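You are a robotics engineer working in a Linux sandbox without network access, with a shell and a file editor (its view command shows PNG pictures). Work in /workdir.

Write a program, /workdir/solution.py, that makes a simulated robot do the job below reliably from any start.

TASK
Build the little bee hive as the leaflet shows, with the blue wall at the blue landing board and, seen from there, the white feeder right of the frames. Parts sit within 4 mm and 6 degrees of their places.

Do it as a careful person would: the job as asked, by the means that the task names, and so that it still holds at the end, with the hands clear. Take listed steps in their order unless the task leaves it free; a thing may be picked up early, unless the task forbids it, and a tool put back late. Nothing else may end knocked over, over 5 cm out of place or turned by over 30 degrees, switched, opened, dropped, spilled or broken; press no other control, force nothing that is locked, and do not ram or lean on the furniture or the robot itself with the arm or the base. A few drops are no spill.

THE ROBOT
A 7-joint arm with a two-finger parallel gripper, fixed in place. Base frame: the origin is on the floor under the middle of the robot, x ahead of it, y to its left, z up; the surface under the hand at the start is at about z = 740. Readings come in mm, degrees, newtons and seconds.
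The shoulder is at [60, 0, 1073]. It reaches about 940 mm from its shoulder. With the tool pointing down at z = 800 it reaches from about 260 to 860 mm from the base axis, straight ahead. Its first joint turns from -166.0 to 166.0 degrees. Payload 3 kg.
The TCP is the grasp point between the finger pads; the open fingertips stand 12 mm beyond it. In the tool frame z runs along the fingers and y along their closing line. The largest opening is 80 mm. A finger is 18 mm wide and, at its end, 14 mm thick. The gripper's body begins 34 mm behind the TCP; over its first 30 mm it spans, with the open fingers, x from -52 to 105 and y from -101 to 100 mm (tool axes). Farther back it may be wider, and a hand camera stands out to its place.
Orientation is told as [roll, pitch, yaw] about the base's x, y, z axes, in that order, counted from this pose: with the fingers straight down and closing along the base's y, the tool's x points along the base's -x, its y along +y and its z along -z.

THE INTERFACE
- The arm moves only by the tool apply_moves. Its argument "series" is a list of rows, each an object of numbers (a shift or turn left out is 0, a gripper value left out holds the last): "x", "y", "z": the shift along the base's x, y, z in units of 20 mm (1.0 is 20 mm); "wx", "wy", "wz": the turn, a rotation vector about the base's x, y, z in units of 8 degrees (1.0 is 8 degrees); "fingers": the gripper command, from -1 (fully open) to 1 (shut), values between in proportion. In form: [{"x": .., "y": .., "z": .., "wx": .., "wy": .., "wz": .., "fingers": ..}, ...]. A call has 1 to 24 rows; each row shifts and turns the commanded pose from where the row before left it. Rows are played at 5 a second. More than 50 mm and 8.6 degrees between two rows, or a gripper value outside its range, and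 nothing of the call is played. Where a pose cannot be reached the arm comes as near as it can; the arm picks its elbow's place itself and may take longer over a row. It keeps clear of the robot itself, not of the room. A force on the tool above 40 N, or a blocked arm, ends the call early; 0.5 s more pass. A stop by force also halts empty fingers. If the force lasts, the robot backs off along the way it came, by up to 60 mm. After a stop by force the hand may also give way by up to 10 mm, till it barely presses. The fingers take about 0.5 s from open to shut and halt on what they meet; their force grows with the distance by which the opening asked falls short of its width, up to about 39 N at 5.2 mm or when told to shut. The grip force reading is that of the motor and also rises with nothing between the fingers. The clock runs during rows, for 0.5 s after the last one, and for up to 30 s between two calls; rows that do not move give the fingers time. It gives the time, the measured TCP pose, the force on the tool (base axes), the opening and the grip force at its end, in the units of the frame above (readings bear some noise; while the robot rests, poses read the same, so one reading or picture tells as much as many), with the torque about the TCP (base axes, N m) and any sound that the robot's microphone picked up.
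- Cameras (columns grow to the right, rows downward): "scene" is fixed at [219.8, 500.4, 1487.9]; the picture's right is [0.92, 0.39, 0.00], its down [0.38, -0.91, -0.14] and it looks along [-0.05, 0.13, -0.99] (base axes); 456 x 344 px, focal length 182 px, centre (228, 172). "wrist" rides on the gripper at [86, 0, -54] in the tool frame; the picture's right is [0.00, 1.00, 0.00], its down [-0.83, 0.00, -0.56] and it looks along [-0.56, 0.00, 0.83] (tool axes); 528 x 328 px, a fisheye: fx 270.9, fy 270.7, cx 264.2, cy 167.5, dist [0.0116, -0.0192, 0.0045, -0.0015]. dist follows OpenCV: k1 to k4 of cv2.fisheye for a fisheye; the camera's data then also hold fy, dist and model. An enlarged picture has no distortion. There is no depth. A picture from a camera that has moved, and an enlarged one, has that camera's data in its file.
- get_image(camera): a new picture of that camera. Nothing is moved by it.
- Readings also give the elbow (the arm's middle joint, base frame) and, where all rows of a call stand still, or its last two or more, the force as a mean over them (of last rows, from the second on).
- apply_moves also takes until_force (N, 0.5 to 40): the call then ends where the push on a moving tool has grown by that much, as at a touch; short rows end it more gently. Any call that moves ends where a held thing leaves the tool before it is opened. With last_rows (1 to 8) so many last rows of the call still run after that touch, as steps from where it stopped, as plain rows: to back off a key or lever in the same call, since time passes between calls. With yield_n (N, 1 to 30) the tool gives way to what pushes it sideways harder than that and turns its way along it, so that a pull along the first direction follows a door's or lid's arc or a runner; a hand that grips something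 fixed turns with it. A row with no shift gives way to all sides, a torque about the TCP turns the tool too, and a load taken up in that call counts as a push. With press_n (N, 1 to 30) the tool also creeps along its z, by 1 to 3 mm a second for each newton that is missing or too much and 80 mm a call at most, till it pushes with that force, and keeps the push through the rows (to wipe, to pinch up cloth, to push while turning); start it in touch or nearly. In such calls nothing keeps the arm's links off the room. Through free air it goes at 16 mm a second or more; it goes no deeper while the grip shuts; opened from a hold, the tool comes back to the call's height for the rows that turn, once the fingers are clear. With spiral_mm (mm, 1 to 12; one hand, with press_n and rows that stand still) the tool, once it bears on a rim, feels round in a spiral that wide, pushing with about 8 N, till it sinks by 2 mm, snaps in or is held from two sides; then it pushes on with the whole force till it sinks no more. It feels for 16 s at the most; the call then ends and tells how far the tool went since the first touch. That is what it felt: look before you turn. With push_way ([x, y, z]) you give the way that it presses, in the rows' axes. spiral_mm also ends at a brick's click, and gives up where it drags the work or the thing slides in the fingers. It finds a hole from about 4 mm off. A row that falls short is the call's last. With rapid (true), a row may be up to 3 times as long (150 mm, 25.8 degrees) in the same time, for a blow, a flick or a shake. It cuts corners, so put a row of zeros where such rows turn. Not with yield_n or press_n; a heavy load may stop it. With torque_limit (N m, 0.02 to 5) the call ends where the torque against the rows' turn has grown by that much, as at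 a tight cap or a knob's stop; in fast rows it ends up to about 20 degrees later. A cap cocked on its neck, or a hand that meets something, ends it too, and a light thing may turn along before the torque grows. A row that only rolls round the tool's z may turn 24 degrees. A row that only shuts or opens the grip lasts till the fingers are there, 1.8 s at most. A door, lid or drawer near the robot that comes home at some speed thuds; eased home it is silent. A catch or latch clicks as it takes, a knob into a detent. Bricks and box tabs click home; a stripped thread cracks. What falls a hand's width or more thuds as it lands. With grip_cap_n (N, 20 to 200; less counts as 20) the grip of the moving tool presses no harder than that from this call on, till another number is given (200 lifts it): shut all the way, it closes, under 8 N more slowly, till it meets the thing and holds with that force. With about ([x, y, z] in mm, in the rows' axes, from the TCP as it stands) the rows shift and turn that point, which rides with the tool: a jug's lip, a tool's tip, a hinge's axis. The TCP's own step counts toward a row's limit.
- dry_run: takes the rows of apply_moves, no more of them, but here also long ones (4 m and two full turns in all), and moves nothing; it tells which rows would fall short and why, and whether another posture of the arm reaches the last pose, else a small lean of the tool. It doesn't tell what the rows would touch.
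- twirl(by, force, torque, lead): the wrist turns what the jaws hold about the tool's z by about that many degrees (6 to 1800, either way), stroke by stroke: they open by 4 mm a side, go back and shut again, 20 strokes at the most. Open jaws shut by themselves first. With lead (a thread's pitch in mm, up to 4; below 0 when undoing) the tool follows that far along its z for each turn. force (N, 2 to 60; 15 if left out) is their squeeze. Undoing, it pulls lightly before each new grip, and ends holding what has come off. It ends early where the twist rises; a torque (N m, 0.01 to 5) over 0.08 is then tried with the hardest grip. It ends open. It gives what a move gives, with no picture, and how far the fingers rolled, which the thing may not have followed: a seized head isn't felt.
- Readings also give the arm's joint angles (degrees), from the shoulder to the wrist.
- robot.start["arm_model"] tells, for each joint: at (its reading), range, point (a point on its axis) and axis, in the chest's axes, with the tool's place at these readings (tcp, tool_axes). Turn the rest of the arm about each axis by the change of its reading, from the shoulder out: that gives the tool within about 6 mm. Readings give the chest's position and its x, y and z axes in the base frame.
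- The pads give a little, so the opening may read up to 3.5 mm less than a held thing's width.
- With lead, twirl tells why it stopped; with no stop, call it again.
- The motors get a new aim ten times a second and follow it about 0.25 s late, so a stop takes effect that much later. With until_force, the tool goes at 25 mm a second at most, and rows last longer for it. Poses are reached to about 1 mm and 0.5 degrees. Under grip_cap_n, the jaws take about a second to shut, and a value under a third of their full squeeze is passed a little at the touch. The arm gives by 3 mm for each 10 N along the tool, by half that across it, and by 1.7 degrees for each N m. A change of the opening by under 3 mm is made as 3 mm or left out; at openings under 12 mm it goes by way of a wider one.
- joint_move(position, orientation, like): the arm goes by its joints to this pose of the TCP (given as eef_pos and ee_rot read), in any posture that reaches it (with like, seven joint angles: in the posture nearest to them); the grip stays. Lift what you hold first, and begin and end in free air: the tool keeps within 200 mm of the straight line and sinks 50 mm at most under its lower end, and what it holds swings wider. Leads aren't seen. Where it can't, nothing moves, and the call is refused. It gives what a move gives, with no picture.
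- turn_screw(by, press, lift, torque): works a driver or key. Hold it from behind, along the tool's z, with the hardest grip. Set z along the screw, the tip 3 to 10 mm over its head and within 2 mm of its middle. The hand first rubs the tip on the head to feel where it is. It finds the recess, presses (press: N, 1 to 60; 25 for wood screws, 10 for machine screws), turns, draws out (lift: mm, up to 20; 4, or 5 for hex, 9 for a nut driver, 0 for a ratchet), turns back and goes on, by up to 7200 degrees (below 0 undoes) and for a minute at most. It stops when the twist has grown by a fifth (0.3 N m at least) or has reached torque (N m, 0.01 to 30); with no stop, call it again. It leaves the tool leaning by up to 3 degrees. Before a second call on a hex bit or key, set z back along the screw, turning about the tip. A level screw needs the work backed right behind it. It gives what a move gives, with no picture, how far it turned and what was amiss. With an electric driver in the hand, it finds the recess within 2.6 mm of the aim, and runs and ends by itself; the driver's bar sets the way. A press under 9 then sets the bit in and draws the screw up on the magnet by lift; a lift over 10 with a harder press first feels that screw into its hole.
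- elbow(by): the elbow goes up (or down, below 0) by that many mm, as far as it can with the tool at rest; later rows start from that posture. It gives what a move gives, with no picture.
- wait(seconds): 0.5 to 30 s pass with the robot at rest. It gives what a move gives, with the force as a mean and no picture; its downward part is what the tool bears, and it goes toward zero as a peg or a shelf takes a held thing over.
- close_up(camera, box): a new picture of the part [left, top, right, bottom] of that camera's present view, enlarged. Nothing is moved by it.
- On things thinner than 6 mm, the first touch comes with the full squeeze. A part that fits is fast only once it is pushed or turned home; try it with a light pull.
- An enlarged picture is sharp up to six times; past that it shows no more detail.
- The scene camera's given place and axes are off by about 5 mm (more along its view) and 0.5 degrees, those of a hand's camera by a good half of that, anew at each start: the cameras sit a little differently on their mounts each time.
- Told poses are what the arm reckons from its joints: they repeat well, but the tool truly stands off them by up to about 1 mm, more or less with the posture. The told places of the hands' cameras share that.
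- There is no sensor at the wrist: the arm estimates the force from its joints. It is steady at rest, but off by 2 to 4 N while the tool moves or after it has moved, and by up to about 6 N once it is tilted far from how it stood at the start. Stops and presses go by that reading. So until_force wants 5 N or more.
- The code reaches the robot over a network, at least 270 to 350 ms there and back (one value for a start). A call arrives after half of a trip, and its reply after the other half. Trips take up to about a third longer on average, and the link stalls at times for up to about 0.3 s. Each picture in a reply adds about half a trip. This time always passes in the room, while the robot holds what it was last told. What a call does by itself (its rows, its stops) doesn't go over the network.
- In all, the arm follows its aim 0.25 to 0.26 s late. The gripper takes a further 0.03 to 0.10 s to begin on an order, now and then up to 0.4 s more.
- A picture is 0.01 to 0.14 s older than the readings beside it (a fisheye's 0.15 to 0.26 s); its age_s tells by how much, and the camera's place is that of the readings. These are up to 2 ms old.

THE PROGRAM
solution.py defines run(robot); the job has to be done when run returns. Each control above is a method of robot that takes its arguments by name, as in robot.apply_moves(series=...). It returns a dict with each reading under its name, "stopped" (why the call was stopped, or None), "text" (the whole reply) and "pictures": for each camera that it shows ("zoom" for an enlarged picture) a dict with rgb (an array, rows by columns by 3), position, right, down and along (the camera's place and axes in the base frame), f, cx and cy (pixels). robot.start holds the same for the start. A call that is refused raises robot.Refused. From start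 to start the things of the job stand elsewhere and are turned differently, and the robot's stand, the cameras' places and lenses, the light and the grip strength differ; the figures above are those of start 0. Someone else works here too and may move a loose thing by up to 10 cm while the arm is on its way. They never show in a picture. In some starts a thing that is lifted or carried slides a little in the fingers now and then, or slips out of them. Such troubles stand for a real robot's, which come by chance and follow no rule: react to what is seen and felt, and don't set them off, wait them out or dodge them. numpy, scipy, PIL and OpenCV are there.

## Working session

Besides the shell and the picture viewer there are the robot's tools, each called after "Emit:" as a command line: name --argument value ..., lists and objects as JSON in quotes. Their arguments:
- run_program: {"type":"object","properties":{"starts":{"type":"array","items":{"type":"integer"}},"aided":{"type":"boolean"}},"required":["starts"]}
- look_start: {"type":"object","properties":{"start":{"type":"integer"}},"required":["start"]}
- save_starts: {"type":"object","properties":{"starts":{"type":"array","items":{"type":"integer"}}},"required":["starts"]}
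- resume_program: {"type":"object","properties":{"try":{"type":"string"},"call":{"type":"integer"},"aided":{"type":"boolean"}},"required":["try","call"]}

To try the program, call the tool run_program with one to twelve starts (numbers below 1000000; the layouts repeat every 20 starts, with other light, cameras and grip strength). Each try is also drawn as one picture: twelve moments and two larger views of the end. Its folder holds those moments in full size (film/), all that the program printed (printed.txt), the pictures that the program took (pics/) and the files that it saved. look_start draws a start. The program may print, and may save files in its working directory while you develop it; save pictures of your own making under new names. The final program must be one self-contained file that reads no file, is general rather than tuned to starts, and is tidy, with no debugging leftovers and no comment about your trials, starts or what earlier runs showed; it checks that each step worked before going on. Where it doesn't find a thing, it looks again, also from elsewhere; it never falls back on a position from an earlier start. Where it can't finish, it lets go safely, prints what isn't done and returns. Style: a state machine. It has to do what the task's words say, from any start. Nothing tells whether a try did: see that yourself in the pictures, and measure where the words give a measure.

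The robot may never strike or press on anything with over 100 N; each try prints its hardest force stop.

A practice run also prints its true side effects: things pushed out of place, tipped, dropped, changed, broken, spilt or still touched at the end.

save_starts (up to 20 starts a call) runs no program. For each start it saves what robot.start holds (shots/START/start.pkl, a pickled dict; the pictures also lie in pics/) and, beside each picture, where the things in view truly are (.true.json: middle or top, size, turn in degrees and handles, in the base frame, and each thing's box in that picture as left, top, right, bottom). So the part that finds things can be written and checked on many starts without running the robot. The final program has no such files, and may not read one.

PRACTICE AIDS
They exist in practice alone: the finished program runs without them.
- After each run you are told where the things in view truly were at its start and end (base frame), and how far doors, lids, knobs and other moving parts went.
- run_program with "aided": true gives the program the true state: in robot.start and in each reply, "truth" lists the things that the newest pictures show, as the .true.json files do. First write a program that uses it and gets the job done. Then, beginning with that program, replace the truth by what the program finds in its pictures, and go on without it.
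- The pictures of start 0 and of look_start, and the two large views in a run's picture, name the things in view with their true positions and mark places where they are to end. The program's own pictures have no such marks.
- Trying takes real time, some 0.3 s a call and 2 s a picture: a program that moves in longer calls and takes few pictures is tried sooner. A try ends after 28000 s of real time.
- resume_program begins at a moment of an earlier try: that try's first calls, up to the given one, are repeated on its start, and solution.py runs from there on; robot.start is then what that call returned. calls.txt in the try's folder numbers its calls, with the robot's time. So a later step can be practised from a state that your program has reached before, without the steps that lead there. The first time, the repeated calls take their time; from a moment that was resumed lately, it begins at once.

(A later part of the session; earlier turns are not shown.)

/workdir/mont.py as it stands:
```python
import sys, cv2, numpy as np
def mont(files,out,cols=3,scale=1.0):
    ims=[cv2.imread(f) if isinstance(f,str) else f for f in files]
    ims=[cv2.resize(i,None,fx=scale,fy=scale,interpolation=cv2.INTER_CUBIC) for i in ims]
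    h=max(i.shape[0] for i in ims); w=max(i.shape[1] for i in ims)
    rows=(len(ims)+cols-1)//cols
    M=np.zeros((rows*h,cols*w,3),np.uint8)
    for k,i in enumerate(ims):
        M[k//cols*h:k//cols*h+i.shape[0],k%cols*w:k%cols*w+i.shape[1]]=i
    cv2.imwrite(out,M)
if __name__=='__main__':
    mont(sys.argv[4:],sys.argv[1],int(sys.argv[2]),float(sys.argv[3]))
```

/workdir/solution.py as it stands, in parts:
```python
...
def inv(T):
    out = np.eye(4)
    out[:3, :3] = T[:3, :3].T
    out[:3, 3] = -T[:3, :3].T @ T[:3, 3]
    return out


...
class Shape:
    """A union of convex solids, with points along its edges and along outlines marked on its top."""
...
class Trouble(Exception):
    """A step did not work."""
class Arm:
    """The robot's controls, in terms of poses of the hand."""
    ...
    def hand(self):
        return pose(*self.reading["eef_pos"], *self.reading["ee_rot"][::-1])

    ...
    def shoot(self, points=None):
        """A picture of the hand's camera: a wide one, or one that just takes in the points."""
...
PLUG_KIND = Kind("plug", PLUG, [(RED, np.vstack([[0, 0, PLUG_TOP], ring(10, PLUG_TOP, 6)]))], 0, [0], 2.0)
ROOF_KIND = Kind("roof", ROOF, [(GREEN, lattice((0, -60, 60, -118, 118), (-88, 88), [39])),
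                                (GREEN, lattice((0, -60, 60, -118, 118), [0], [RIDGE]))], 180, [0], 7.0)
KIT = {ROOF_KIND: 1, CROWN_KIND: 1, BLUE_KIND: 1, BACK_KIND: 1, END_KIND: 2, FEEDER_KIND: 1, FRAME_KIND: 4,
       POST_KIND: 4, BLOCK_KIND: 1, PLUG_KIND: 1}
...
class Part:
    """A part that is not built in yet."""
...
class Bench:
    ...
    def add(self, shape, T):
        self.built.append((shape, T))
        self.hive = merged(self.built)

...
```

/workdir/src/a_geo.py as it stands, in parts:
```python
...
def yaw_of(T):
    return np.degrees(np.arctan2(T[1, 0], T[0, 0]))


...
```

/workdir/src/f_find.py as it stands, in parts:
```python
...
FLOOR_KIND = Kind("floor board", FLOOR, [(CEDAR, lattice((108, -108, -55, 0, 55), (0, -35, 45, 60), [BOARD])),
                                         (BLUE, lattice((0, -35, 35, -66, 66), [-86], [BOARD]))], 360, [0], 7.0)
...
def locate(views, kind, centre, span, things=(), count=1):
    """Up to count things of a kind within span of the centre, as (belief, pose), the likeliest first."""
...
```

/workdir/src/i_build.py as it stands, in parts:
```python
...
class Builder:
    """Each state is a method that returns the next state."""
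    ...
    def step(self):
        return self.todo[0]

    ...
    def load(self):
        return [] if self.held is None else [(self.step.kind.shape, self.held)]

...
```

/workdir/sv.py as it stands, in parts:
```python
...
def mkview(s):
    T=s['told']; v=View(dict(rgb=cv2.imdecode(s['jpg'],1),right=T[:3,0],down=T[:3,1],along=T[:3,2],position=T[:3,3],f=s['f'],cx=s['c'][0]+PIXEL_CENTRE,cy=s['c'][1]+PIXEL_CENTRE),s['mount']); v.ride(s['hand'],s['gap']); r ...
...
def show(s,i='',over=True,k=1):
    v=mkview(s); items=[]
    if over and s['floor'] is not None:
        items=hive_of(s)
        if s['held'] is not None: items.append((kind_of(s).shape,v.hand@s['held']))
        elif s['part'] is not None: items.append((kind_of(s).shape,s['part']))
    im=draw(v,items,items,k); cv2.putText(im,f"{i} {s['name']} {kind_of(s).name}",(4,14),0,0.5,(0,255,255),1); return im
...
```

```bash
cd /workdir; cat src/i_build.py; cat devtail.py mk.sh nt.sh sv.py
```

```text
# ---------------------------------------------------------------- the state machine

HIGH = TABLE + 285.0      # the hand stays above this over parts of the table that it does not know
HINT, SURE = 0.25, 0.55   # beliefs that are worth a closer look, and that settle it
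HOPS = [(0, 0), (0, 0.9), (0, -0.9), (0.9, 0), (-0.9, 0), (0.9, 0.9), (-0.9, -0.9), (-0.9, 0.9), (0.9, -0.9),
        (0, 1.9), (0, -1.9), (1.9, 0), (-1.9, 0)]


def note(*what):
    pass


class Builder:
    """Each state is a method that returns the next state."""

    def __init__(self, robot):
        self.robot, self.arm, self.bench = robot, Arm(robot), Bench()
        self.kinematics = self.arm.kinematics
        self.todo = leaflet_steps()
        self.lookouts, self.close_ups = [], []
        self.part = self.plan = self.held = self.looks = self.hops = self.aim = None
        self.sliding = False
        self.troubles = 0

    def run(self):
        state = self.find_floor
        while state:
            note("STATE", state.__name__)
            try:
                state = state()
            except (Trouble, self.robot.Refused) as trouble:
                print(f"{self.step.kind.name}: {trouble}")
                self.troubles += 1
                state = self.recover if self.troubles < 3 else self.give_up

    @property
    def step(self):
        return self.todo[0]

    @property
    def load(self):
        return [] if self.held is None else [(self.step.kind.shape, self.held)]

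    # ---- getting about

    def rise(self, level):
        hand = self.arm.hand
        lift = level - heights(outfit(hand, self.arm.gap, self.load))[0]
        if lift > 6:
            self.arm.play(self.arm.rows(hand, shifted(hand, lift * UP), 30.0, 7.0))

    def travel(self, target, joints):
        """Goes over the things on the table to a pose that is above them all."""
        shift, turn = self.arm.off(target)
        if shift < 150 and turn < 20 and np.abs(joints - self.arm.joints).max() < 40:
            return self.arm.follow([target])
        self.rise(self.bench.skyline(self.part) + 55)
        if not self.arm.jump(target, joints):
            raise Trouble("the arm found no way there")

    def go_to(self, hand):
        """Travels to a pose if that is easy to reach, and tells whether it is."""
        cost, joints = self.kinematics.follow([hand])
        if cost < 3:
            self.travel(hand, joints[0])
        return cost < 3

    def look_at(self, point, corners=None):
        """A picture of a place on the table from high up, enlarged to the corners if there are any."""
        azimuth = self.kinematics.azimuth(point)
        for turn, pitch in itertools.product((0, -50, 50, 180), (20, 32, 8, 44, -5, -18, 56)):
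            hands = (self.arm.viewpoint(point, distance, azimuth + turn, pitch) for distance in range(250, 800, 15))
            hand = next(T for T in hands if heights(outfit(T, 80))[0] > HIGH)
            if self.go_to(hand):
                return self.arm.shoot(corners)
        raise Trouble("a place on the table cannot be looked at")

    def spot(self, azimuth, radius):
        return apply(pose(*self.kinematics.shoulder[:2], TABLE, azimuth), [radius, 0, 0])

    # ---- getting to know the table

    def find_floor(self):
        self.arm.open_to(80)
        views = itertools.chain([View(self.robot.get_image(camera="scene")["pictures"]["scene"])],
                                (self.look_at(self.spot(azimuth, 560)) for azimuth in (60, 20, -20, -60, 100, -100)))
        for view in views:
            for rating, T in locate([view], FLOOR_KIND, self.kinematics.shoulder, 900):
                if rating > 0.45:
                    self.bench.floor = T
                    return self.calibrate
        raise Trouble("the floor board is not to be seen")

    def calibrate(self):
        """Looks at the floor board from several sides, which tells how the camera sits on the hand."""
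        centre = apply(self.bench.floor, BOARD * UP)
        azimuth = self.kinematics.azimuth(centre)
        radius = np.linalg.norm((centre - self.kinematics.shoulder)[:2]) + 75
        self.lookouts = [self.arm.shoot() for turn in (34, -28, 0)
                         if self.go_to(self.arm.viewpoint(self.spot(azimuth + turn, radius), 490, azimuth + turn, 18))]
        found = locate(self.lookouts[-1:], FLOOR_KIND, centre, 250)
        if not found or found[0][0] < SURE:
            raise Trouble("the floor board is not where it seemed to be")
        floor = found[0][1]
        near = [self.arm.shoot(apply(floor, 1.1 * FLOOR.corners))
                for turn, pitch, distance in ((-80, 5, 330), (0, 34, 300), (80, 5, 330), (0, 0, 300))
                if self.go_to(self.arm.viewpoint(apply(floor, BOARD * UP), distance, azimuth + turn, pitch))]
        mount, floor, share = calibrate(self.lookouts + near, floor)
        beliefs = [belief([view], FLOOR_KIND, floor) for view in near]
        note("cal", mount[:3, 3], share, beliefs, floor[:2, 3], yaw_of(floor))
        if len(near) < 2 or min(beliefs) < SURE:
            raise Trouble("the pictures of the floor board do not agree")
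        self.arm.mount, self.bench.floor = mount, floor
        return self.survey

    def survey(self):
        for kind, count in KIT.items():
            self.find(kind, count, self.bench.floor[:3, 3])
        self.bench.take_stock()
        self.lookouts, self.close_ups = [], []
        return self.choose

    def sights(self, around):
        """Sets of pictures to search: those at hand, then new ones from more and more places."""
        if self.lookouts:
            yield self.lookouts
            yield from ([view] for _, view in self.close_ups[::-1])
        else:
            yield [self.look_at(around * [1, 1, 0] + TABLE * UP)]
        azimuth = self.kinematics.azimuth(self.bench.floor[:3, 3])
        for turn, radius in ((25, 360), (-15, 400), (-25, 780), (25, 720), (0, 700), (55, 500), (-50, 560)):
            yield [self.look_at(self.spot(azimuth + turn, radius))]

    def find(self, kind, count, around):
        """Searches until count parts of the kind are known, and tells whether they are."""
        bench, doubted = self.bench, []
        for views in self.sights(around):
            missing = count - len(bench.of(kind))
            for rating, T in locate(views, kind, bench.floor[:3, 3], 680, bench.things(), missing + 1):
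                if rating > HINT and not any(alike(kind, T, U, 8) for U in doubted):
                    doubted.append(T)
                    self.examine(kind, T)
                    note("hint", kind.name, rating, T[:2, 3])
                    if len(bench.of(kind)) >= count:
                        return True
        return False

    def examine(self, kind, T):
        """Takes a closer look at what may be a part, and notes it if it is one."""
        centre = apply(T, kind.shape.centre)
        reach = max(kind.shape.radius + 30, 130)
        at_hand = [view for point, view in self.close_ups
                   if np.linalg.norm((point - centre)[:2]) + kind.shape.radius < 165]
        for view in at_hand[-1:] + [None]:
            if view is None:
                view = self.look_at(centre, centre + ring(reach, 0, 8))
                self.close_ups.append((centre, view))
            U, rating = self.bench.sight_part(view, kind, T)
            if rating < 0.7:
                for _, guess in locate([view], kind, centre, kind.shape.radius + 20, self.bench.things()):
                    U, rating = self.bench.sight_part(view, kind, guess)
            note("examined", kind.name, rating, U[:3, 3], yaw_of(U))
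            if rating > SURE and not overlaps(kind.shape, U, self.bench.things()):
                return self.bench.loose.append(Part(kind, U))

    # ---- taking a part

    def choose(self):
        """Picks the part for the next step, and plans how to move it."""
        step, bench = self.step, self.bench
        self.part = None
        if not bench.of(step.kind) and not self.find(step.kind, 1, bench.floor[:3, 3]):
            raise Trouble("it is not to be seen")
        seats = [bench.floor @ seat for seat in step.seats]
        plans = [(bench.planner(self.kinematics, part).plan(step, part.T, seats, part.banned), part)
                 for part in bench.of(step.kind)]
        self.sliding = not any(plan for plan, _ in plans)
        if self.sliding:
            plans = [(bench.planner(self.kinematics, part).slide(step, part.T, seats, bench.ground, part.banned), part)
                     for part in bench.of(step.kind) if step.handles]
        if not any(plan for plan, _ in plans):
            raise Trouble("there is no way to move it")
        self.plan, self.part = min(((plan, part) for plan, part in plans if plan), key=lambda p: p[0].cost)
        note("plan", step.kind.name, self.sliding, self.plan.cost, self.plan.grip.hand[:3, 3], self.plan.drop)
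        return self.approach

    def approach(self):
        """Goes above the part and checks that it is still where it was."""
        part, (hand, clear, top) = self.part, self.plan.pick.path
        if self.arm.gap < 70:
            self.arm.open_to(80)
        self.travel(top, self.plan.pick.joints)
        if not self.arm.can_follow([clear, hand]):
            part.banned.append(self.plan.grip)
            raise Trouble("the arm cannot reach it that way")
        self.arm.follow([clear])
        view = self.arm.shoot(apply(part.T, part.kind.shape.centre) + ring(part.kind.shape.radius + 30, 0, 8))
        T, rating = self.bench.sight_part(view, part.kind, part.T, part)
        note("approach", rating, separation(part.kind.shape, T, part.T))
        if rating < 0.45:
            return self.search
        moved = separation(part.kind.shape, T, part.T) > 5
        part.T = T
        return self.choose if moved else self.grasp

    def search(self):
        """Looks for a part that is not where it was."""
        print(f"{self.step.kind.name}: it has moved")
        part, self.part = self.part, None
        self.bench.loose.remove(part)
        self.arm.follow(self.plan.pick.path[-1:])
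        self.close_ups = []
        self.find(part.kind, len(self.bench.of(part.kind)) + 1, part.T[:3, 3])
        return self.choose

    def grasp(self):
        arm, part, grip = self.arm, self.part, self.plan.grip
        shape = part.kind.shape
        above = shifted(part.T @ grip.hand, 45 * UP)
        arm.follow([above])
        view = arm.shoot(apply(part.T, 1.1 * shape.corners))
        T = refine([view], part.kind, part.T, self.bench.things(part), (8, 5, 3, 2))
        rating = belief([view], part.kind, T, self.bench.things(part))
        note("grasp", rating, apply(inv(part.T), T[:3, 3]), yaw_of(inv(part.T) @ T))
        if separation(shape, T, part.T) > 5:
            raise Trouble("it does not look as it did")
        part.T, hand = T, T @ grip.hand
        arm.open_to(self.plan.opening)
        if arm.glide(hand, 5.0, until_force=10):
            raise Trouble("the fingers met something")
        arm.settle(hand)
        arm.open_to(0)
        note("gap", arm.gap, arm.off(hand), arm.reading["ft_force"])
        if abs(arm.gap - grip.width) > 4:
            raise Trouble("the fingers did not get hold of it")
        self.held = inv(grip.hand)
        if self.sliding:
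            return self.slide
        self.looks, share = fit_in_hand(arm.shoot(), part.kind, self.held)
        note("looks", share, (self.looks @ inv(self.held))[:3, 3], turn_between(self.held, self.looks))
        self.hops = iter(HOPS)
        return self.carry

    def slide(self):
        self.arm.follow(self.plan.place.path[1:-2], 12.0)
        self.part.T = self.arm.hand @ self.held
        self.arm.open_to(self.plan.opening)
        self.held = None
        self.arm.follow(self.plan.place.path[-2:])
        self.part.banned = []
        return self.choose

    # ---- building it in

    def check_hold(self):
        if abs(self.arm.gap - self.plan.grip.width) > 4:
            raise Trouble("it slipped out of the fingers")

    def carry(self):
        arm, pick, place = self.arm, self.plan.pick, self.plan.place
        arm.follow([shifted(arm.hand, 20 * UP)], 7.0)
        arm.follow(pick.path[1:], 25.0)
        self.check_hold()
        self.travel(place.path[-1], place.joints)
        self.check_hold()
        if not arm.can_follow(place.path[-2::-1]):
            raise Trouble("the arm cannot reach its place")
        arm.follow([place.path[-2]])
        return self.align

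    def seat(self):
        """The seat that was planned, on the floor board as it stands now."""
        return min((self.bench.floor @ T for T in self.step.seats),
                   key=lambda T: np.linalg.norm(turn_between(T, self.plan.seat)))

    def measure(self):
        """Takes a picture, fits the held part and the hive to it, and tells whether the part has slid."""
        arm, bench, kind = self.arm, self.bench, self.step.kind
        view = arm.shoot()
        looks, share = fit_in_hand(view, kind, self.looks)
        slip = separation(kind.shape, looks, self.looks)
        note("held", share, slip, (looks @ inv(self.looks))[:3, 3], turn_between(self.looks, looks))
        if slip > 2.5:
            self.held, self.looks = looks @ inv(self.looks) @ self.held, looks
        self.part.T = view.hand @ self.held
        floor, agreement = bench.sight_hive(view)
        change = inv(bench.floor) @ floor
        note("hive", agreement, change[:2, 3], yaw_of(change))
        bench.floor = floor
        return slip > 2.5

    def align(self):
        """Brings the part to just before its seat, by what the camera sees of both."""
        arm, step = self.arm, self.step
        self.measure()
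        seat = self.seat()
        hand, way = seat @ inv(self.held), seat[:3, :3] @ step.way
        before = shifted(hand, -(step.depth + 8) * way + (4 * UP if step.way[2] == 0 else 0))
        via = [shifted(hand, -50 * way + 12 * UP + k * UP) for k in (60, 0)] if step.way[2] == 0 else []
        arm.follow([*via, before], 20.0)
        self.measure()
        return self.push_in if step.way[2] == 0 else self.enter

    def push_in(self):
        arm, step, seat = self.arm, self.step, self.seat()
        hand, way = seat @ inv(self.held), seat[:3, :3] @ step.way
        arm.settle(shifted(hand, -(step.depth + 5) * way + 0.4 * UP))
        stopped = arm.glide(shifted(hand, 0.4 * UP + 0.5 * way), 1.5, until_force=8)
        note("pushed", stopped, (arm.hand[:3, 3] - hand[:3, 3]) @ way, arm.reading["ft_force"])
        return self.release

    def enter(self):
        """Feels the part into the mouth of its seat, each time a little to another side."""
        arm, step, seat = self.arm, self.step, self.seat()
        hop = next(self.hops, None)
        if hop is None:
            raise Trouble("it does not go in")
        depth = step.depth - self.plan.drop
        self.aim = shifted(seat @ inv(self.held), seat[:3, :2] @ hop + self.plan.drop * UP)
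        arm.settle(shifted(self.aim, (depth + 3) * UP))
        if depth < 10:
            return self.lower
        stopped = arm.glide(shifted(self.aim, (depth - 7) * UP), 1.2, until_force=7)
        note("entry", hop, stopped, arm.hand[2, 3] - self.aim[2, 3], arm.reading["ft_force"], arm.reading["torque"])
        if stopped or step.kind in (END_KIND, BACK_KIND, BLUE_KIND) and self.measure():
            arm.follow([shifted(arm.hand, 20 * UP)], 7.0)
            self.measure()
            return self.enter
        return self.lower

    def lower(self):
        """Lowers the part till it bears on its seat."""
        arm, aim = self.arm, self.aim
        stopped = arm.glide(shifted(aim, 3 * UP), 4.0, until_force=12)
        note("slide", stopped, arm.hand[2, 3] - aim[2, 3], arm.reading["ft_force"], arm.reading["torque"])
        stopped = arm.glide(shifted(aim, -(0 if self.plan.drop else 14) * UP), 1.0, until_force=7)
        note("seat", stopped, arm.hand[2, 3] - aim[2, 3], arm.reading["ft_force"], arm.reading["torque"])
        if arm.hand[2, 3] - aim[2, 3] > 3 and self.step.kind not in (ROOF_KIND, PLUG_KIND):
            raise Trouble("it does not go home")
        return self.release

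    def release(self):
        arm, width = self.arm, self.plan.grip.width
        planner = self.bench.planner(self.kinematics, self.part)
        self.part.T = arm.hand @ self.held
        arm.open_to(planner.opening(arm.hand, width, (20, 14, 9, 6), 0.7) or width + 3.5)
        self.held = None
        arm.follow([shifted(arm.hand, self.plan.place.path[1][:3, 3] - self.plan.place.path[0][:3, 3])], 12.0)
        arm.follow([shifted(arm.hand, (self.plan.place.path[-2][2, 3] - arm.hand[2, 3]) * UP)])
        arm.open_to(80)
        return self.verify

    def verify(self):
        """Checks in a picture that the part sits in its seat."""
        bench, kind = self.bench, self.step.kind
        view = self.arm.shoot()
        self.part.T = self.seat()
        bench.floor, agreement = bench.sight_hive(view)
        seat = self.seat()
        T = refine([view], kind, seat, bench.things(self.part))
        rating = belief([view], kind, T, bench.things(self.part))
        note("verify", agreement, rating, (inv(seat) @ T)[:2, 3], yaw_of(inv(seat) @ T))
        bench.loose.remove(self.part)
        bench.add(kind.shape, inv(bench.floor) @ seat)
        self.part, self.troubles = None, 0
        self.todo.pop(0)
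        return self.choose if self.todo else self.finish

    # ---- ends

    def recover(self):
        if self.held is not None and self.arm.gap < self.plan.grip.width - 4:
            return self.retrieve
        if self.held is not None:
            return self.give_up
        self.rise(self.bench.skyline() + 55)
        return self.choose if self.bench.ground else self.find_floor

    def retrieve(self):
        """Looks for a part that has fallen."""
        part, below = self.part, apply(self.arm.hand @ self.held, self.step.kind.shape.centre)
        note("dropped from", below, "rest", part.T[:3, 3])
        self.part = self.held = None
        self.bench.loose.remove(part)
        self.rise(self.bench.skyline() + 55)
        self.arm.open_to(80)
        below[2] = TABLE + 40
        azimuth = self.kinematics.azimuth(below)
        for turn, pitch in ((-70, 10), (70, 10), (0, 25)):
            if self.go_to(self.arm.viewpoint(below, 360, azimuth + turn, pitch)):
                self.arm.shoot(below + ring(170, 0, 8))
        self.close_ups = []
        self.find(part.kind, len(self.bench.of(part.kind)) + 1, below)
        return self.choose

    def finish(self):
        self.rise(self.bench.skyline() + 80)
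        print("The hive is built.")

    def give_up(self):
        self.arm.open_to(self.arm.gap + 10)
        self.held = None
        self.rise(self.bench.skyline() + 80)
        print("Not done:", ", ".join(step.kind.name for step in self.todo))


def run(robot):
    Builder(robot).run()


# ---- development wrapper
import pickle, time, traceback
NOTES, SHOTS = [], []
def _fmt(w):
    if isinstance(w, (str, bool, np.bool_)) or w is None: return str(w)
    try: return np.array2string(np.round(np.array(w, float), 2), separator=',', suppress_small=True, max_line_width=300).replace(' ', '')
    except Exception: return str(w)
def note(*what):
    NOTES.append(f"{BUILDER.arm.reading['t']:.0f} " + ' '.join(_fmt(w) for w in what))
_shoot = Arm.shoot
def _shoot2(self, points=None):
    v = _shoot(self, points); B = BUILDER
    SHOTS.append(dict(jpg=cv2.imencode('.png', v.rgb)[1], told=v.told, f=v.f, c=v.c, hand=v.hand, gap=self.gap, mount=self.mount, note=len(NOTES),
                      name=[n for n in NOTES if 'STATE' in n][-1].split()[-1], left=len(B.todo), floor=B.bench.floor, held=B.held,
                      part=None if B.part is None else B.part.T, loose=[(p.kind.name, p.T) for p in B.bench.loose], built=[T for _, T in B.bench.built]))
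    NOTES.append(f'   shot {len(SHOTS)-1}')
    return v
Arm.shoot = _shoot2
_print = print
def print(*a):
    note('PRINT', *a); _print(*a)
def run(robot):
    global BUILDER
    BUILDER = Builder(robot); t = time.process_time()
    try: BUILDER.run()
    except Exception: _print(traceback.format_exc()[-1500:])
    _print(f"t={BUILDER.arm.reading['t']:.0f} cpu={time.process_time()-t:.0f} shots={len(SHOTS)}")
    open('notes.txt', 'w').write('\n'.join(NOTES) + '\n'); pickle.dump(SHOTS, open('shots.pkl', 'wb'))
#!/bin/bash
cd /workdir; cat src/*.py devtail.py > solution.py; python -c "import solution" && wc -l solution.py
#!/bin/bash
# nt.sh run n  -> last n notes
grep -v "STATE\|hint" /workdir/runs/$1*/notes.txt | tr '\n' '~' | sed 's/~   shot \([0-9]*\)/ #\1/g' | tr '~' '\n' | tail -${2:-20} | head -${3:-1000} | cut -c1-150
from tools import *
KINDS={k.name:k for k in KIT}; STEPS=leaflet_steps()
def rundir(n): return sorted(glob.glob(f'/workdir/runs/{n}*'))[0]
def load(n): return pickle.load(open(rundir(n)+'/shots.pkl','rb'))
def mkview(s):
    T=s['told']; v=View(dict(rgb=cv2.imdecode(s['jpg'],1),right=T[:3,0],down=T[:3,1],along=T[:3,2],position=T[:3,3],f=s['f'],cx=s['c'][0]+PIXEL_CENTRE,cy=s['c'][1]+PIXEL_CENTRE),s['mount']); v.ride(s['hand'],s['gap']); return v
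def kind_of(s): return STEPS[len(STEPS)-s['left']].kind
def hive_of(s): return [(sh,s['floor']@T) for sh,T in zip([FLOOR]+[t.kind.shape for t in STEPS],s['built'])]
def show(s,i='',over=True,k=1):
    v=mkview(s); items=[]
    if over and s['floor'] is not None:
        items=hive_of(s)
        if s['held'] is not None: items.append((kind_of(s).shape,v.hand@s['held']))
        elif s['part'] is not None: items.append((kind_of(s).shape,s['part']))
    im=draw(v,items,items,k); cv2.putText(im,f"{i} {s['name']} {kind_of(s).name}",(4,14),0,0.5,(0,255,255),1); return im
if __name__=='__main__':
    S=load(sys.argv[1]); idx=eval(sys.argv[2]); cols=int(sys.argv[3]); sc=float(sys.argv[4]); over=len(sys.argv)<6
    mont([show(S[i],i,over) for i in idx if i<len(S)],'pics/m.png',cols,sc)
```

```bash
cd /workdir; cat tools.py data.py; ls runs; ls shots | head -30; ls start0/pics; du -sh runs
```

```text
import pickle,glob,json,sys
for f in sorted(glob.glob('/workdir/src/[a-i]_*.py')): exec(compile(open(f).read(),f,'exec'))
from mont import mont
def draw(view,items,things=(),k=1,col=(0,255,255),im=None):
    if im is None: im=cv2.resize(np.ascontiguousarray(view.rgb[:,:,::-1]),None,fx=k,fy=k,interpolation=cv2.INTER_CUBIC)
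    for shape,T in items:
        i,uv,n=view.edges(shape,T,things,most=3000)
        for p in (uv+0.5)*k-0.5: cv2.circle(im,(int(p[0]*16),int(p[1]*16)),10,col,-1,cv2.LINE_AA,4)
    return im
def ortho(view,T,x0,x1,y0,y1,res):
    X,Y=np.meshgrid(np.arange(x0,x1,res),np.arange(y1,y0,-res))
    uv=view.project(apply(T,np.dstack([X,Y,0*X])))
    return cv2.remap(np.ascontiguousarray(view.rgb[:,:,::-1]),uv.astype(np.float32),None,cv2.INTER_CUBIC)
def grid(im,x0,x1,y0,y1,res,st=10):
    for x in np.arange(np.ceil(x0/st)*st,x1,st):
        u=int(round((x-x0)/res)); cv2.line(im,(u,0),(u,6),(0,255,255)); cv2.putText(im,str(int(x)),(u-8,18),0,0.35,(0,255,255))
        for y in np.arange(np.ceil(y0/st)*st,y1,st): cv2.circle(im,(u,int(round((y1-y)/res))),1,(255,255,0),-1)
    for y in np.arange(np.ceil(y0/st)*st,y1,st):
        v=int(round((y1-y)/res)); cv2.line(im,(0,v),(6,v),(0,255,255)); cv2.putText(im,str(int(y)),(8,v+4),0,0.35,(0,255,255))
    return im
def mount(x):
    M=np.eye(4); M[:3,:3]=Rotation.from_rotvec(x[3:6],degrees=True).as_matrix(); M[:3,3]=x[:3]; return M
np.set_printoptions(suppress=True,precision=2,linewidth=200)
def og(v,T,x0,x1,y0,y1,res,st=10,label=''):
    im=grid(ortho(v,T,x0,x1,y0,y1,res),x0,x1,y0,y1,res,st); cv2.putText(im,label,(40,im.shape[0]-8),0,0.5,(255,255,255)); return im
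def tri(obs):
    A=np.zeros((3,3));b=np.zeros(3)
    for v,uv in obs:
        d=unit(v.T[:3,:3]@np.r_[(np.array(uv)-v.c)/v.f,1]); Pm=np.eye(3)-np.outer(d,d); A+=Pm; b+=Pm@v.eye
    return np.linalg.solve(A,b)
from tools import *
def truth(s):
    s%=20; out={}; seen=set()
    for f in ('scene','wrist'):
        for t in json.load(open(f'/workdir/shots/{s}/pics/000_{f}.true.json'))['things']:
            k=(t['name'],tuple(t['centre']))
            if k in seen: continue
            seen.add(k); n,T=totruth(t)
            if n: out.setdefault(n,[]).append(T)
    return out
def totruth(t):
    x,y,z=t['centre']; a=t['yaw']; lo,hi=t['foot_top_z']; n=t['name']
    if 'floor' in n: return 'floor',pose(x,y,lo,a)
    if 'post' in n: return 'post',pose(x,y,lo+18,a)
    if n=='end wall': return 'end',pose(x,y,lo,a)
    if 'notched' in n: return 'back',pose(x,y,lo,a)
    if n=='entrance wall': return 'blue',pose(x,y,lo,a)
    if 'frame' in n: return 'frame',pose(x,y,hi+0.4,a+90)
    if 'feeder' in n: return 'feeder',pose(x,y,hi+0.4,a+90)
    if 'block' in n: return 'block',pose(x,y,lo,a)
    if 'crown' in n: return 'crown',pose(x,y,lo,a)
    return None,None
def logs():
    for d in sorted(glob.glob('/workdir/runs/00[78]_*')):
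        s=int(d.split('start')[1])
        if s in (2,6,7): continue
        L=pickle.load(open(d+'/log.pkl','rb')); V=[]
        for l in L:
            v=View(l); v.ride(l['hand'],l['gap']); v.name=l['name']; V.append(v)
        yield s,V,truth(s)
002_start1
003_start0
004_start1
005_start18
006_start1
007_start0
007_start1
007_start2
007_start3
007_start4
007_start5
007_start6
007_start7
007_start8
007_start9
008_start22
008_start26
008_start27
008_start30
008_start31
008_start32
008_start33
008_start34
008_start35
008_start36
008_start37
008_start39
009_start18
010_start18
010_start3
010_start7
011_start0
011_start10
011_start13
011_start2
011_start3
011_start5
0
1
10
11
12
13
14
15
16
17
18
19
2
3
4
5
6
7
8
9
000_scene.json
000_scene.png
000_wrist.json
000_wrist.png
1.1G	runs
```

View /workdir/start0/pics/000_scene.png

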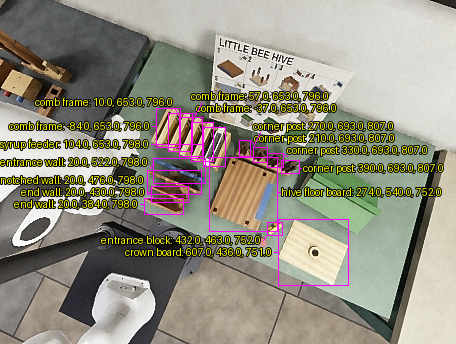

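```bash
cd /workdir; cat > devtail.py <<'EOF'


# ---- development wrapper
import pickle, time, traceback, os
NOTES, SHOTS, SNAPS = [], [], []
RESUME = None
def _fmt(w):
    if isinstance(w, (str, bool, np.bool_)) or w is None: return str(w)
    try: return np.array2string(np.round(np.array(w, float), 2), separator=',', suppress_small=True, max_line_width=300).replace(' ', '')
    except Exception: return str(w)
def _dump():
    open('notes.txt', 'w').write('\n'.join(NOTES) + '\n'); pickle.dump(SHOTS, open('shots.pkl', 'wb')); pickle.dump(SNAPS, open('snaps.pkl', 'wb'))
def note(*what):
    B = BUILDER
    NOTES.append(f"{B.arm.reading['t']:.0f} " + ' '.join(_fmt(w) for w in what))
    if what[:2] == ('STATE', 'choose'):
        SNAPS.append(dict(t=B.arm.reading['t'], start=START, left=len(B.todo), floor=B.bench.floor, mount=B.arm.mount, opening=B.arm.opening,
                          loose=[(p.kind.name, p.T) for p in B.bench.loose], built=[T for _, T in B.bench.built],
                          racks=[(s.solids, T) for s, T in B.bench.racks], ground=B.bench.ground.solids))
_shoot = Arm.shoot
def _shoot2(self, points=None):
    v = _shoot(self, points); B = BUILDER
    SHOTS.append(dict(jpg=cv2.imencode('.png', v.rgb)[1], told=v.told, f=v.f, c=v.c, hand=v.hand, gap=self.gap, mount=self.mount, note=len(NOTES),
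                      name=[n for n in NOTES if 'STATE' in n][-1].split()[-1], left=len(B.todo), floor=B.bench.floor, held=B.held,
                      part=None if B.part is None else B.part.T, loose=[(p.kind.name, p.T) for p in B.bench.loose], built=[T for _, T in B.bench.built]))
    NOTES.append(f'   shot {len(SHOTS)-1}')
    return v
Arm.shoot = _shoot2
_print = print
def print(*a):
    note('PRINT', *a); _print(*a)
def run(robot):
    global BUILDER, START
    t = time.process_time(); now = robot.start
    if RESUME:
        import base64, zlib
        s = pickle.loads(zlib.decompress(base64.b64decode(RESUME)))
        class Proxy:
            start = s['start']
            def __getattr__(self, n): return getattr(robot, n)
        B = BUILDER = Builder(Proxy()); START = s['start']
        if 'eef_pos' not in now: now = robot.wait(seconds=0.5)
        B.arm.reading, B.arm.mount, B.arm.opening, B.bench.floor = now, s['mount'], s['opening'], s['floor']
        for T in s['built'][1:]: B.bench.add(B.todo.pop(0).kind.shape, T)
        kinds = {k.name: k for k in KIT}
        B.bench.loose = [Part(kinds[n], T) for n, T in s['loose']]
        B.bench.racks = [(Shape(so, step=6.0), T) for so, T in s['racks']]; B.bench.ground = Shape(s['ground'], step=500)
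        B.find_floor = B.choose
    else:
        START = {k: v for k, v in now.items() if k != 'pictures'}; START['pictures'] = {'wrist': dict(now['pictures']['wrist'])}
        START['pictures']['wrist']['rgb'] = np.zeros_like(now['pictures']['wrist']['rgb'])
        BUILDER = Builder(robot)
    try: BUILDER.run()
    except Exception: _print(traceback.format_exc()[-1500:])
    _print(f"t={BUILDER.arm.reading['t']:.0f} cpu={time.process_time()-t:.0f} shots={len(SHOTS)}")
    _dump()
EOF
cat > rs.py <<'EOF'
# rs.py RUN left [nth] -> builds solution.py for a resume from the snapshot with so many steps left; prints the call number
import sys,glob,pickle,base64,zlib,re,subprocess
d=sorted(glob.glob(f'/workdir/runs/{sys.argv[1]}*'))[0]
S=[s for s in pickle.load(open(d+'/snaps.pkl','rb')) if s['left']==int(sys.argv[2])]; s=S[int(sys.argv[3]) if len(sys.argv)>3 else 0]
subprocess.run(['./mk.sh'])
src=open('solution.py').read().replace('RESUME = None','RESUME = '+repr(base64.b64encode(zlib.compress(pickle.dumps(s))).decode()))
open('solution.py','w').write(src)
print(d,s['t'])
L=open(d+'/calls.txt').read().splitlines()
for l in L:
    m=re.findall(r'[\d.]+',l)
    if len(m)>1 and abs(float(m[1])-s['t'])<6: print(l[:100])
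EOF
head -5 runs/011_start2/calls.txt | cut -c1-200
python - <<'EOF'
import re
p='/workdir/src/i_build.py'; s=open(p).read()
s=s.replace("""        if slip > 2.5:
            self.held, self.looks = looks @ inv(self.looks) @ self.held, looks
""","")
s=s.replace("        return slip > 2.5\n","        return False\n")
s=s.replace("""        note("slide", stopped, ""","""        note("slide", arm.reading["stopped"], """)
s=s.replace("""        if arm.hand[2, 3] - aim[2, 3] > 3 and self.step.kind not in (ROOF_KIND, PLUG_KIND):
            raise Trouble("it does not go home")
""","""        arm.shoot()
""")
open(p,'w').write(s)
EOF
./mk.sh
```

```text
1 1.1 s apply_moves
2 1.4 s get_image
3 6.1 s joint_move
4 6.5 s close_up
5 9.5 s joint_move
1508 solution.py
```

Emit:
run_program --starts '[0,6,12]'

```text
start 0: the program ran to its end; ended at 1000 s after 612 calls; force stops 0; side effects: none; picture: runs/012_start0/film.png
truly, at the start (base frame, mm): hive floor board middle [274.0, 540.0, 752.0], turned 91.0 degrees; corner post middle [210.0, 693.0, 807.0], turned 0.0 degrees; corner post middle [270.0, 693.0, 807.0], turned 90.0 degrees; corner post middle [330.0, 693.0, 807.0], turned 0.0 degrees; corner post middle [390.0, 693.0, 807.0], turned 90.0 degrees; end wall middle [20.0, 384.0, 798.0], turned 0.0 degrees; end wall middle [20.0, 430.0, 798.0], turned 0.0 degrees; notched wall middle [20.0, 476.0, 798.0], turned 0.0 degrees; entrance wall middle [20.0, 522.0, 798.0], turned 0.0 degrees; comb frame middle [-84.0, 653.0, 796.0], turned 0.0 degrees; comb frame middle [-37.0, 653.0, 796.0], turned 0.0 degrees; comb frame middle [10.0, 653.0, 796.0], turned 0.0 degrees; comb frame middle [57.0, 653.0, 796.0], turned 0.0 degrees; syrup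 feeder middle [104.0, 653.0, 798.0], turned 0.0 degrees; entrance block middle [432.0, 463.0, 752.0], turned 56.0 degrees; crown board middle [607.0, 436.0, 751.0], turned -4.0 degrees
truly, at the end (base frame, mm): hive roof middle [260.0, 539.0, 904.0], turned 92.0 degrees; leaflet middle [219.0, 896.0, 873.0], turned 5.0 degrees
The hive is built.
t=999 cpu=82 shots=141

start 6: the program ran to its end; ended at 991 s after 618 calls; force stops 0; side effects: none; picture: runs/012_start6/film.png
truly, at the start (base frame, mm): hive floor board middle [475.0, 446.0, 752.0], turned -49.0 degrees; corner post middle [532.0, 589.0, 807.0], turned -45.0 degrees; corner post middle [575.0, 547.0, 807.0], turned 45.0 degrees; corner post middle [617.0, 504.0, 807.0], turned -45.0 degrees; corner post middle [660.0, 462.0, 807.0], turned 45.0 degrees; end wall middle [179.0, 505.0, 798.0], turned -45.0 degrees; end wall middle [212.0, 537.0, 798.0], turned -45.0 degrees; notched wall middle [244.0, 570.0, 798.0], turned -45.0 degrees; entrance wall middle [277.0, 603.0, 798.0], turned -45.0 degrees; comb frame middle [296.0, 769.0, 796.0], turned -45.0 degrees; comb frame middle [329.0, 736.0, 796.0], turned -45.0 degrees; comb frame middle [362.0, 702.0, 796.0], turned -45.0 degrees; comb frame middle [396.0, 669.0, 796.0], turned -45.0 degrees; syrup feeder middle [429.0, 636.0, 798.0], turned -45.0 degrees; entrance block middle [277.0, 418.0, 752.0], turned 32.0 degrees; crown board middle [648.0, 102.0, 751.0], turned -46.0 degrees
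truly, at the end (base frame, mm): hive floor board middle [474.0, 446.0, 752.0], turned -49.0 degrees; corner post middle [501.0, 337.0, 807.0], turned -140.0 degrees; corner post middle [471.0, 575.0, 808.0], turned 41.0 degrees; corner post middle [601.0, 423.0, 808.0], turned -49.0 degrees; corner post middle [370.0, 489.0, 808.0], turned 131.0 degrees; end wall middle [551.0, 380.0, 816.0], turned -140.0 degrees; end wall middle [421.0, 532.0, 816.0], turned 40.0 degrees; entrance wall middle [435.0, 413.0, 816.0], turned -49.0 degrees; comb frame middle [509.0, 429.0, 823.0], turned 131.0 degrees; comb frame middle [463.0, 485.0, 823.0], turned 131.0 degrees; comb frame middle [485.0, 456.0, 823.0], turned -49.0 degrees; syrup feeder middle [532.0, 401.0, 825.0], turned 131.0 degrees; entrance block middle [431.0, 409.0, 776.0], turned -50.0 degrees; crown board middle [486.0, 456.0, 880.0], turned 130.0 degrees; cork bung middle [441.0, 213.0, 755.0], turned -166.0 degrees; hive roof middle [836.0, 314.0, 785.0], turned 42.0 degrees
post: the floor board is not where it seemed to be
plug: it is not to be seen
plug: it is not to be seen
plug: it is not to be seen
Not done: plug, roof
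t=991 cpu=91 shots=166

start 12: the program ran to its end; ended at 40 s after 25 calls; force stops 0; side effects: none; picture: runs/012_start12/film.png
truly, at the start (base frame, mm): hive floor board middle [327.0, 606.0, 752.0], turned 0.0 degrees; corner post middle [210.0, 743.0, 807.0], turned 0.0 degrees; corner post middle [270.0, 743.0, 807.0], turned 90.0 degrees; corner post middle [330.0, 743.0, 807.0], turned 0.0 degrees; corner post middle [390.0, 743.0, 807.0], turned 90.0 degrees; end wall middle [20.0, 434.0, 798.0], turned 0.0 degrees; end wall middle [20.0, 480.0, 798.0], turned 0.0 degrees; notched wall middle [20.0, 526.0, 798.0], turned 0.0 degrees; entrance wall middle [20.0, 572.0, 798.0], turned 0.0 degrees; comb frame middle [-84.0, 703.0, 796.0], turned 0.0 degrees; comb frame middle [-37.0, 703.0, 796.0], turned 0.0 degrees; comb frame middle [10.0, 703.0, 796.0], turned 0.0 degrees; comb frame middle [57.0, 703.0, 796.0], turned 0.0 degrees; syrup feeder middle [104.0, 703.0, 798.0], turned 0.0 degrees; entrance block middle [331.0, 450.0, 752.0], turned 2.0 degrees; crown board middle [598.0, 470.0, 751.0], turned 4.0 degrees
truly, at the end (base frame, mm): hive floor board middle [327.0, 606.0, 752.0], turned 0.0 degrees; corner post middle [210.0, 743.0, 807.0], turned 0.0 degrees; corner post middle [270.0, 743.0, 807.0], turned 90.0 degrees; corner post middle [330.0, 743.0, 807.0], turned 0.0 degrees; corner post middle [390.0, 743.0, 807.0], turned 90.0 degrees; end wall middle [20.0, 434.0, 798.0], turned 0.0 degrees; end wall middle [20.0, 480.0, 798.0], turned 0.0 degrees; notched wall middle [20.0, 526.0, 798.0], turned 0.0 degrees; entrance wall middle [20.0, 572.0, 798.0], turned 0.0 degrees; comb frame middle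 [-84.0, 703.0, 796.0], turned 0.0 degrees; comb frame middle [-37.0, 703.0, 796.0], turned 0.0 degrees; comb frame middle [10.0, 703.0, 796.0], turned 0.0 degrees; comb frame middle [57.0, 703.0, 796.0], turned 0.0 degrees; syrup feeder middle [104.0, 703.0, 798.0], turned 0.0 degrees; entrance block middle [331.0, 450.0, 752.0], turned 2.0 degrees; crown board middle [598.0, 470.0, 751.0], turned 4.0 degrees
post: the floor board is not where it seemed to be
post: the floor board is not where it seemed to be
post: the floor board is not where it seemed to be
Not done: post, post, post, post, notched wall, end wall, end wall, blue wall, entrance block, frame, frame, frame, frame, feeder, crown board, plug, roof
t=40 cpu=5 shots=9
```

View /workdir/runs/012_start0/film.png

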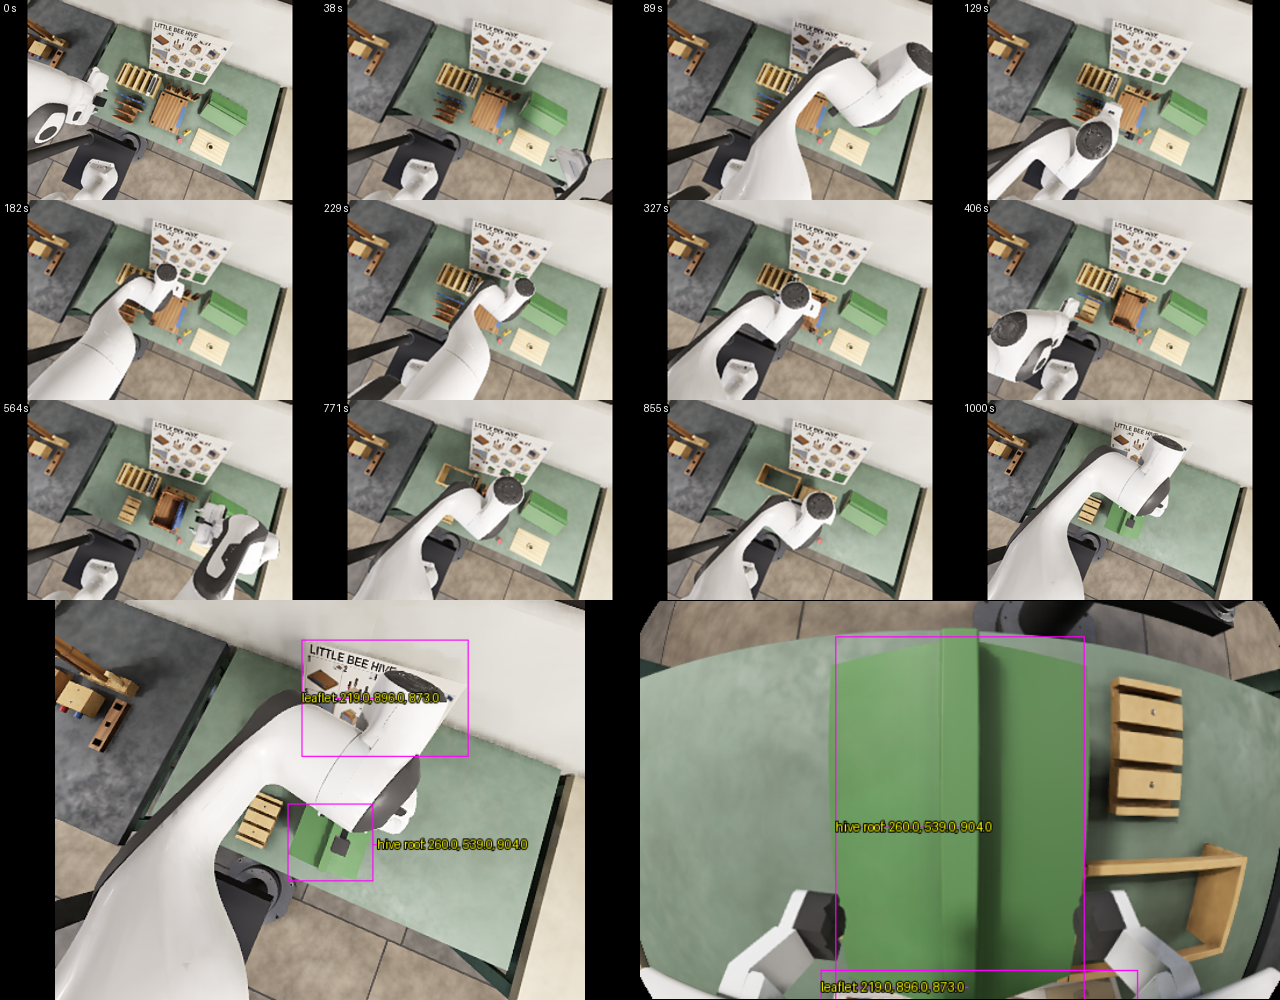

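```bash
cd /workdir; ./nt.sh 012_start0 62; echo; grep -v STATE runs/012_start12/notes.txt | head; grep -h "slide " runs/012_start*/notes.txt | grep -v None | cut -c1-250
```

```text
750 held 0.84 1.45 [0.14,-0.06,-0.58] [-0.01,0.61,-0.03]
750 hive 0.72 [0.09,0.04] 0.06
757 entry [0.,0.] False 85. [-0.7,1.5,2.] [-0.06,-0.18,0.18]
762 slide None 3.2 [1.3,1.4,2.6] [-0.05,0.05,0.06]
765 seat True -1. [0.,-0.2,2.3] [0.12,-0.13,0.15] #109 #110
772 verify 0.71 0.63 [0.76,0.02] -0.15
772 plan feeder False 3.75 [0.,0.,3.] 11. #111
783 approach 0.7 0.54 #112
785 grasp 0.8 [-0.27,0.5,0.] 0.06
796 gap 25.3 [0.97,0.34] [-1.8,1.4,0.8] #113
796 looks 0.85 [0.79,0.17,-0.59] [-0.,-0.02,0.14] #114
805 held 0.86 0.27 [0.03,-0.05,-0.1] [-0.05,0.09,-0.01]
805 hive 0.76 [0.33,0.29] -0.15 #115
807 held 0.85 0.24 [0.,-0.07,-0.06] [-0.03,0.09,-0.02]
807 hive 0.76 [-0.14,0.03] -0.
814 entry [0.,0.] False 73.7 [0.7,0.7,0.3] [-0.01,0.06,0.13]
818 slide None 3.4 [0.7,0.3,-0.8] [0.09,-0.04,0.14]
820 seat False 0. [-0.3,0.1,-0.9] [0.04,-0.06,0.09] #116 #117
827 verify 0.69 0.74 [0.61,0.06] 0.06
827 plan crown board False 0.01 [0.,0.,21.5] 0. #118
832 approach 0.83 0.78 #119
834 grasp 0.77 [0.35,0.72,0.] -0.05
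844 gap 41.8 [0.38,0.53] [-0.5,-0.8,0.3] #120
844 looks 0.99 [0.73,0.13,0.38] [0.17,0.55,0.32] #121
855 held 0.95 0.24 [-0.02,-0.01,0.03] [-0.02,0.08,0.06]
855 hive 0. [0.,0.] 0. #122
857 held 0.94 0.21 [-0.01,-0.04,0.02] [0.,0.09,0.01]
857 hive 0. [0.,0.] 0.
862 slide None 3.7 [0.2,-0.4,-2.1] [0.16,-0.09,0.01]
865 seat True 0. [0.1,-0.9,-0.4] [0.28,-0.1,0.08] #123 #124
871 verify 0. 0.84 [1.45,0.01] 0.39
871 plan plug False 0.02 [0.,0.,30.] 0. #125
878 approach 0.85 1.46 #126
880 grasp 0.87 [-0.09,0.23,0.] 0.
890 gap 30.6 [0.4,0.41] [0.4,0.6,2.3] #127
890 looks 0.9 [2.05,0.06,-0.81] [0.03,-1.,0.] #128
900 held 0.89 0.2 [0.11,0.03,-0.1] [-0.02,-0.1,-0.]
900 hive 0.93 [1.38,-0.13] 0.32 #129
902 held 0.84 1.21 [-0.85,0.03,0.56] [-0.03,0.36,-0.]
902 hive 0.87 [-0.15,-0.01] -0.09
909 entry [0.,0.] False 8.6 [0.8,0.9,0.4] [0.,-0.02,0.1]
910 slide None 3. [-0.5,0.6,-0.2] [-0.02,-0.05,0.1]
912 seat True 0.2 [-1.3,2.1,-0.5] [-0.07,-0.29,-0.02] #130 #131
919 verify 0.95 0.77 [0.43,-0.17] 0.
919 plan roof True 0.21 [50.,3.,89.5] 0. #132
929 approach 0.82 1. #133
931 grasp 0.77 [-0.02,0.38,0.] 0.13
940 gap 25.8 [1.59,0.27] [1.1,3.2,2.5]
948 plan roof False 1.34 [0.,0.,85.5] 0. #134
955 approach 0.66 2.68 #135
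957 grasp 0.68 [1.21,0.24,0.01] -0.03
967 gap 22.1 [0.74,0.28] [1.6,1.4,-2.2] #136
967 looks 0.99 [-0.05,0.13,-1.4] [-0.46,-0.31,-0.18] #137
978 held 0.96 0.68 [-0.03,-0.2,-0.11] [0.24,-0.03,0.21]
978 hive 0. [0.,0.] 0. #138
980 held 0.97 0.75 [-0.04,-0.22,-0.12] [0.27,-0.03,0.22]
980 hive 0. [0.,0.] 0.
987 entry [0.,0.] False 17.8 [-0.5,1.7,-4.1] [-0.29,-0.11,0.18]
989 slide None 3.3 [-0.3,1.3,-2.9] [-0.14,-0.08,0.09]
991 seat True 2.2 [-0.6,2.1,-2.8] [-0.28,-0.03,0.1] #139 #140
997 verify 0. 0.74 [-1.43,-0.44] 0.38
999 PRINT The hive is built.

   shot 0
   shot 1
   shot 2
12 PRINT post: the floor board is not where it seemed to be
   shot 3
   shot 4
   shot 5
24 PRINT post: the floor board is not where it seemed to be
   shot 6
   shot 7
```

```bash
cd /workdir; export OMP_NUM_THREADS=1; grep -n "plug\|cal " runs/012_start6/notes.txt | head -12; cat > t20.py <<'EOF'
from sv import *
A=load('012_start12'); B=load('012_start6'); C=load('012_start0')
ims=[show(A[i],i,True) for i in (0,1,2)]+[show(B[i],i,False) for i in (2,4,5)]+[show(C[i],i,False) for i in (129,130,131)]
mont(ims,'pics/m.png',3,0.75)
for S,i in ((A,2),(A,1),(B,2)):
    v=mkview(S[i]); print([(round(r,2),T[:2,3],yaw_of(T)) for r,T in locate([v],FLOOR_KIND,S[i]['floor'][:3,3],250)], S[i]['floor'][:2,3],yaw_of(S[i]['floor']))
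EOF
python t20.py
```

```text
17:38 cal [-1.09,-2.11,5.33] 0.97 [0.89,0.88,0.87,0.87] [475.2,444.31] -49.49
63:109 examined plug 0.52 [440.83,211.95,740.] 0.
64:109 hint plug 0.71 [440.17,212.18]
517:898 examined plug 0.51 [440.6,211.99,740.] -0.
518:898 hint plug 0.81 [440.85,211.11]
524:913 examined plug 0.04 [612.57,779.28,740.] -0.
525:913 hint plug 0.65 [612.68,779.76]
529:923 PRINT plug: it is not to be seen
533:926 examined plug 0.51 [440.6,211.99,740.] -0.
535:929 examined plug 0.49 [440.34,211.75,740.] -0.
536:929 hint plug 0.83 [441.94,209.93]
541:943 examined plug 0.04 [612.6,779.35,740.] -0.
[(0.52, array([327.53, 606.61]), np.float64(-0.3215052557821489))] [320.32 597.58] -0.5697905542951445
[(0.38, array([319.41, 609.87]), np.float64(-0.22945847471324876))] [320.32 597.58] -0.5697905542951445
[(0.53, array([476.29, 443.94]), np.float64(-49.85171877686159))] [469.17 452.37] -49.44962141700966
```

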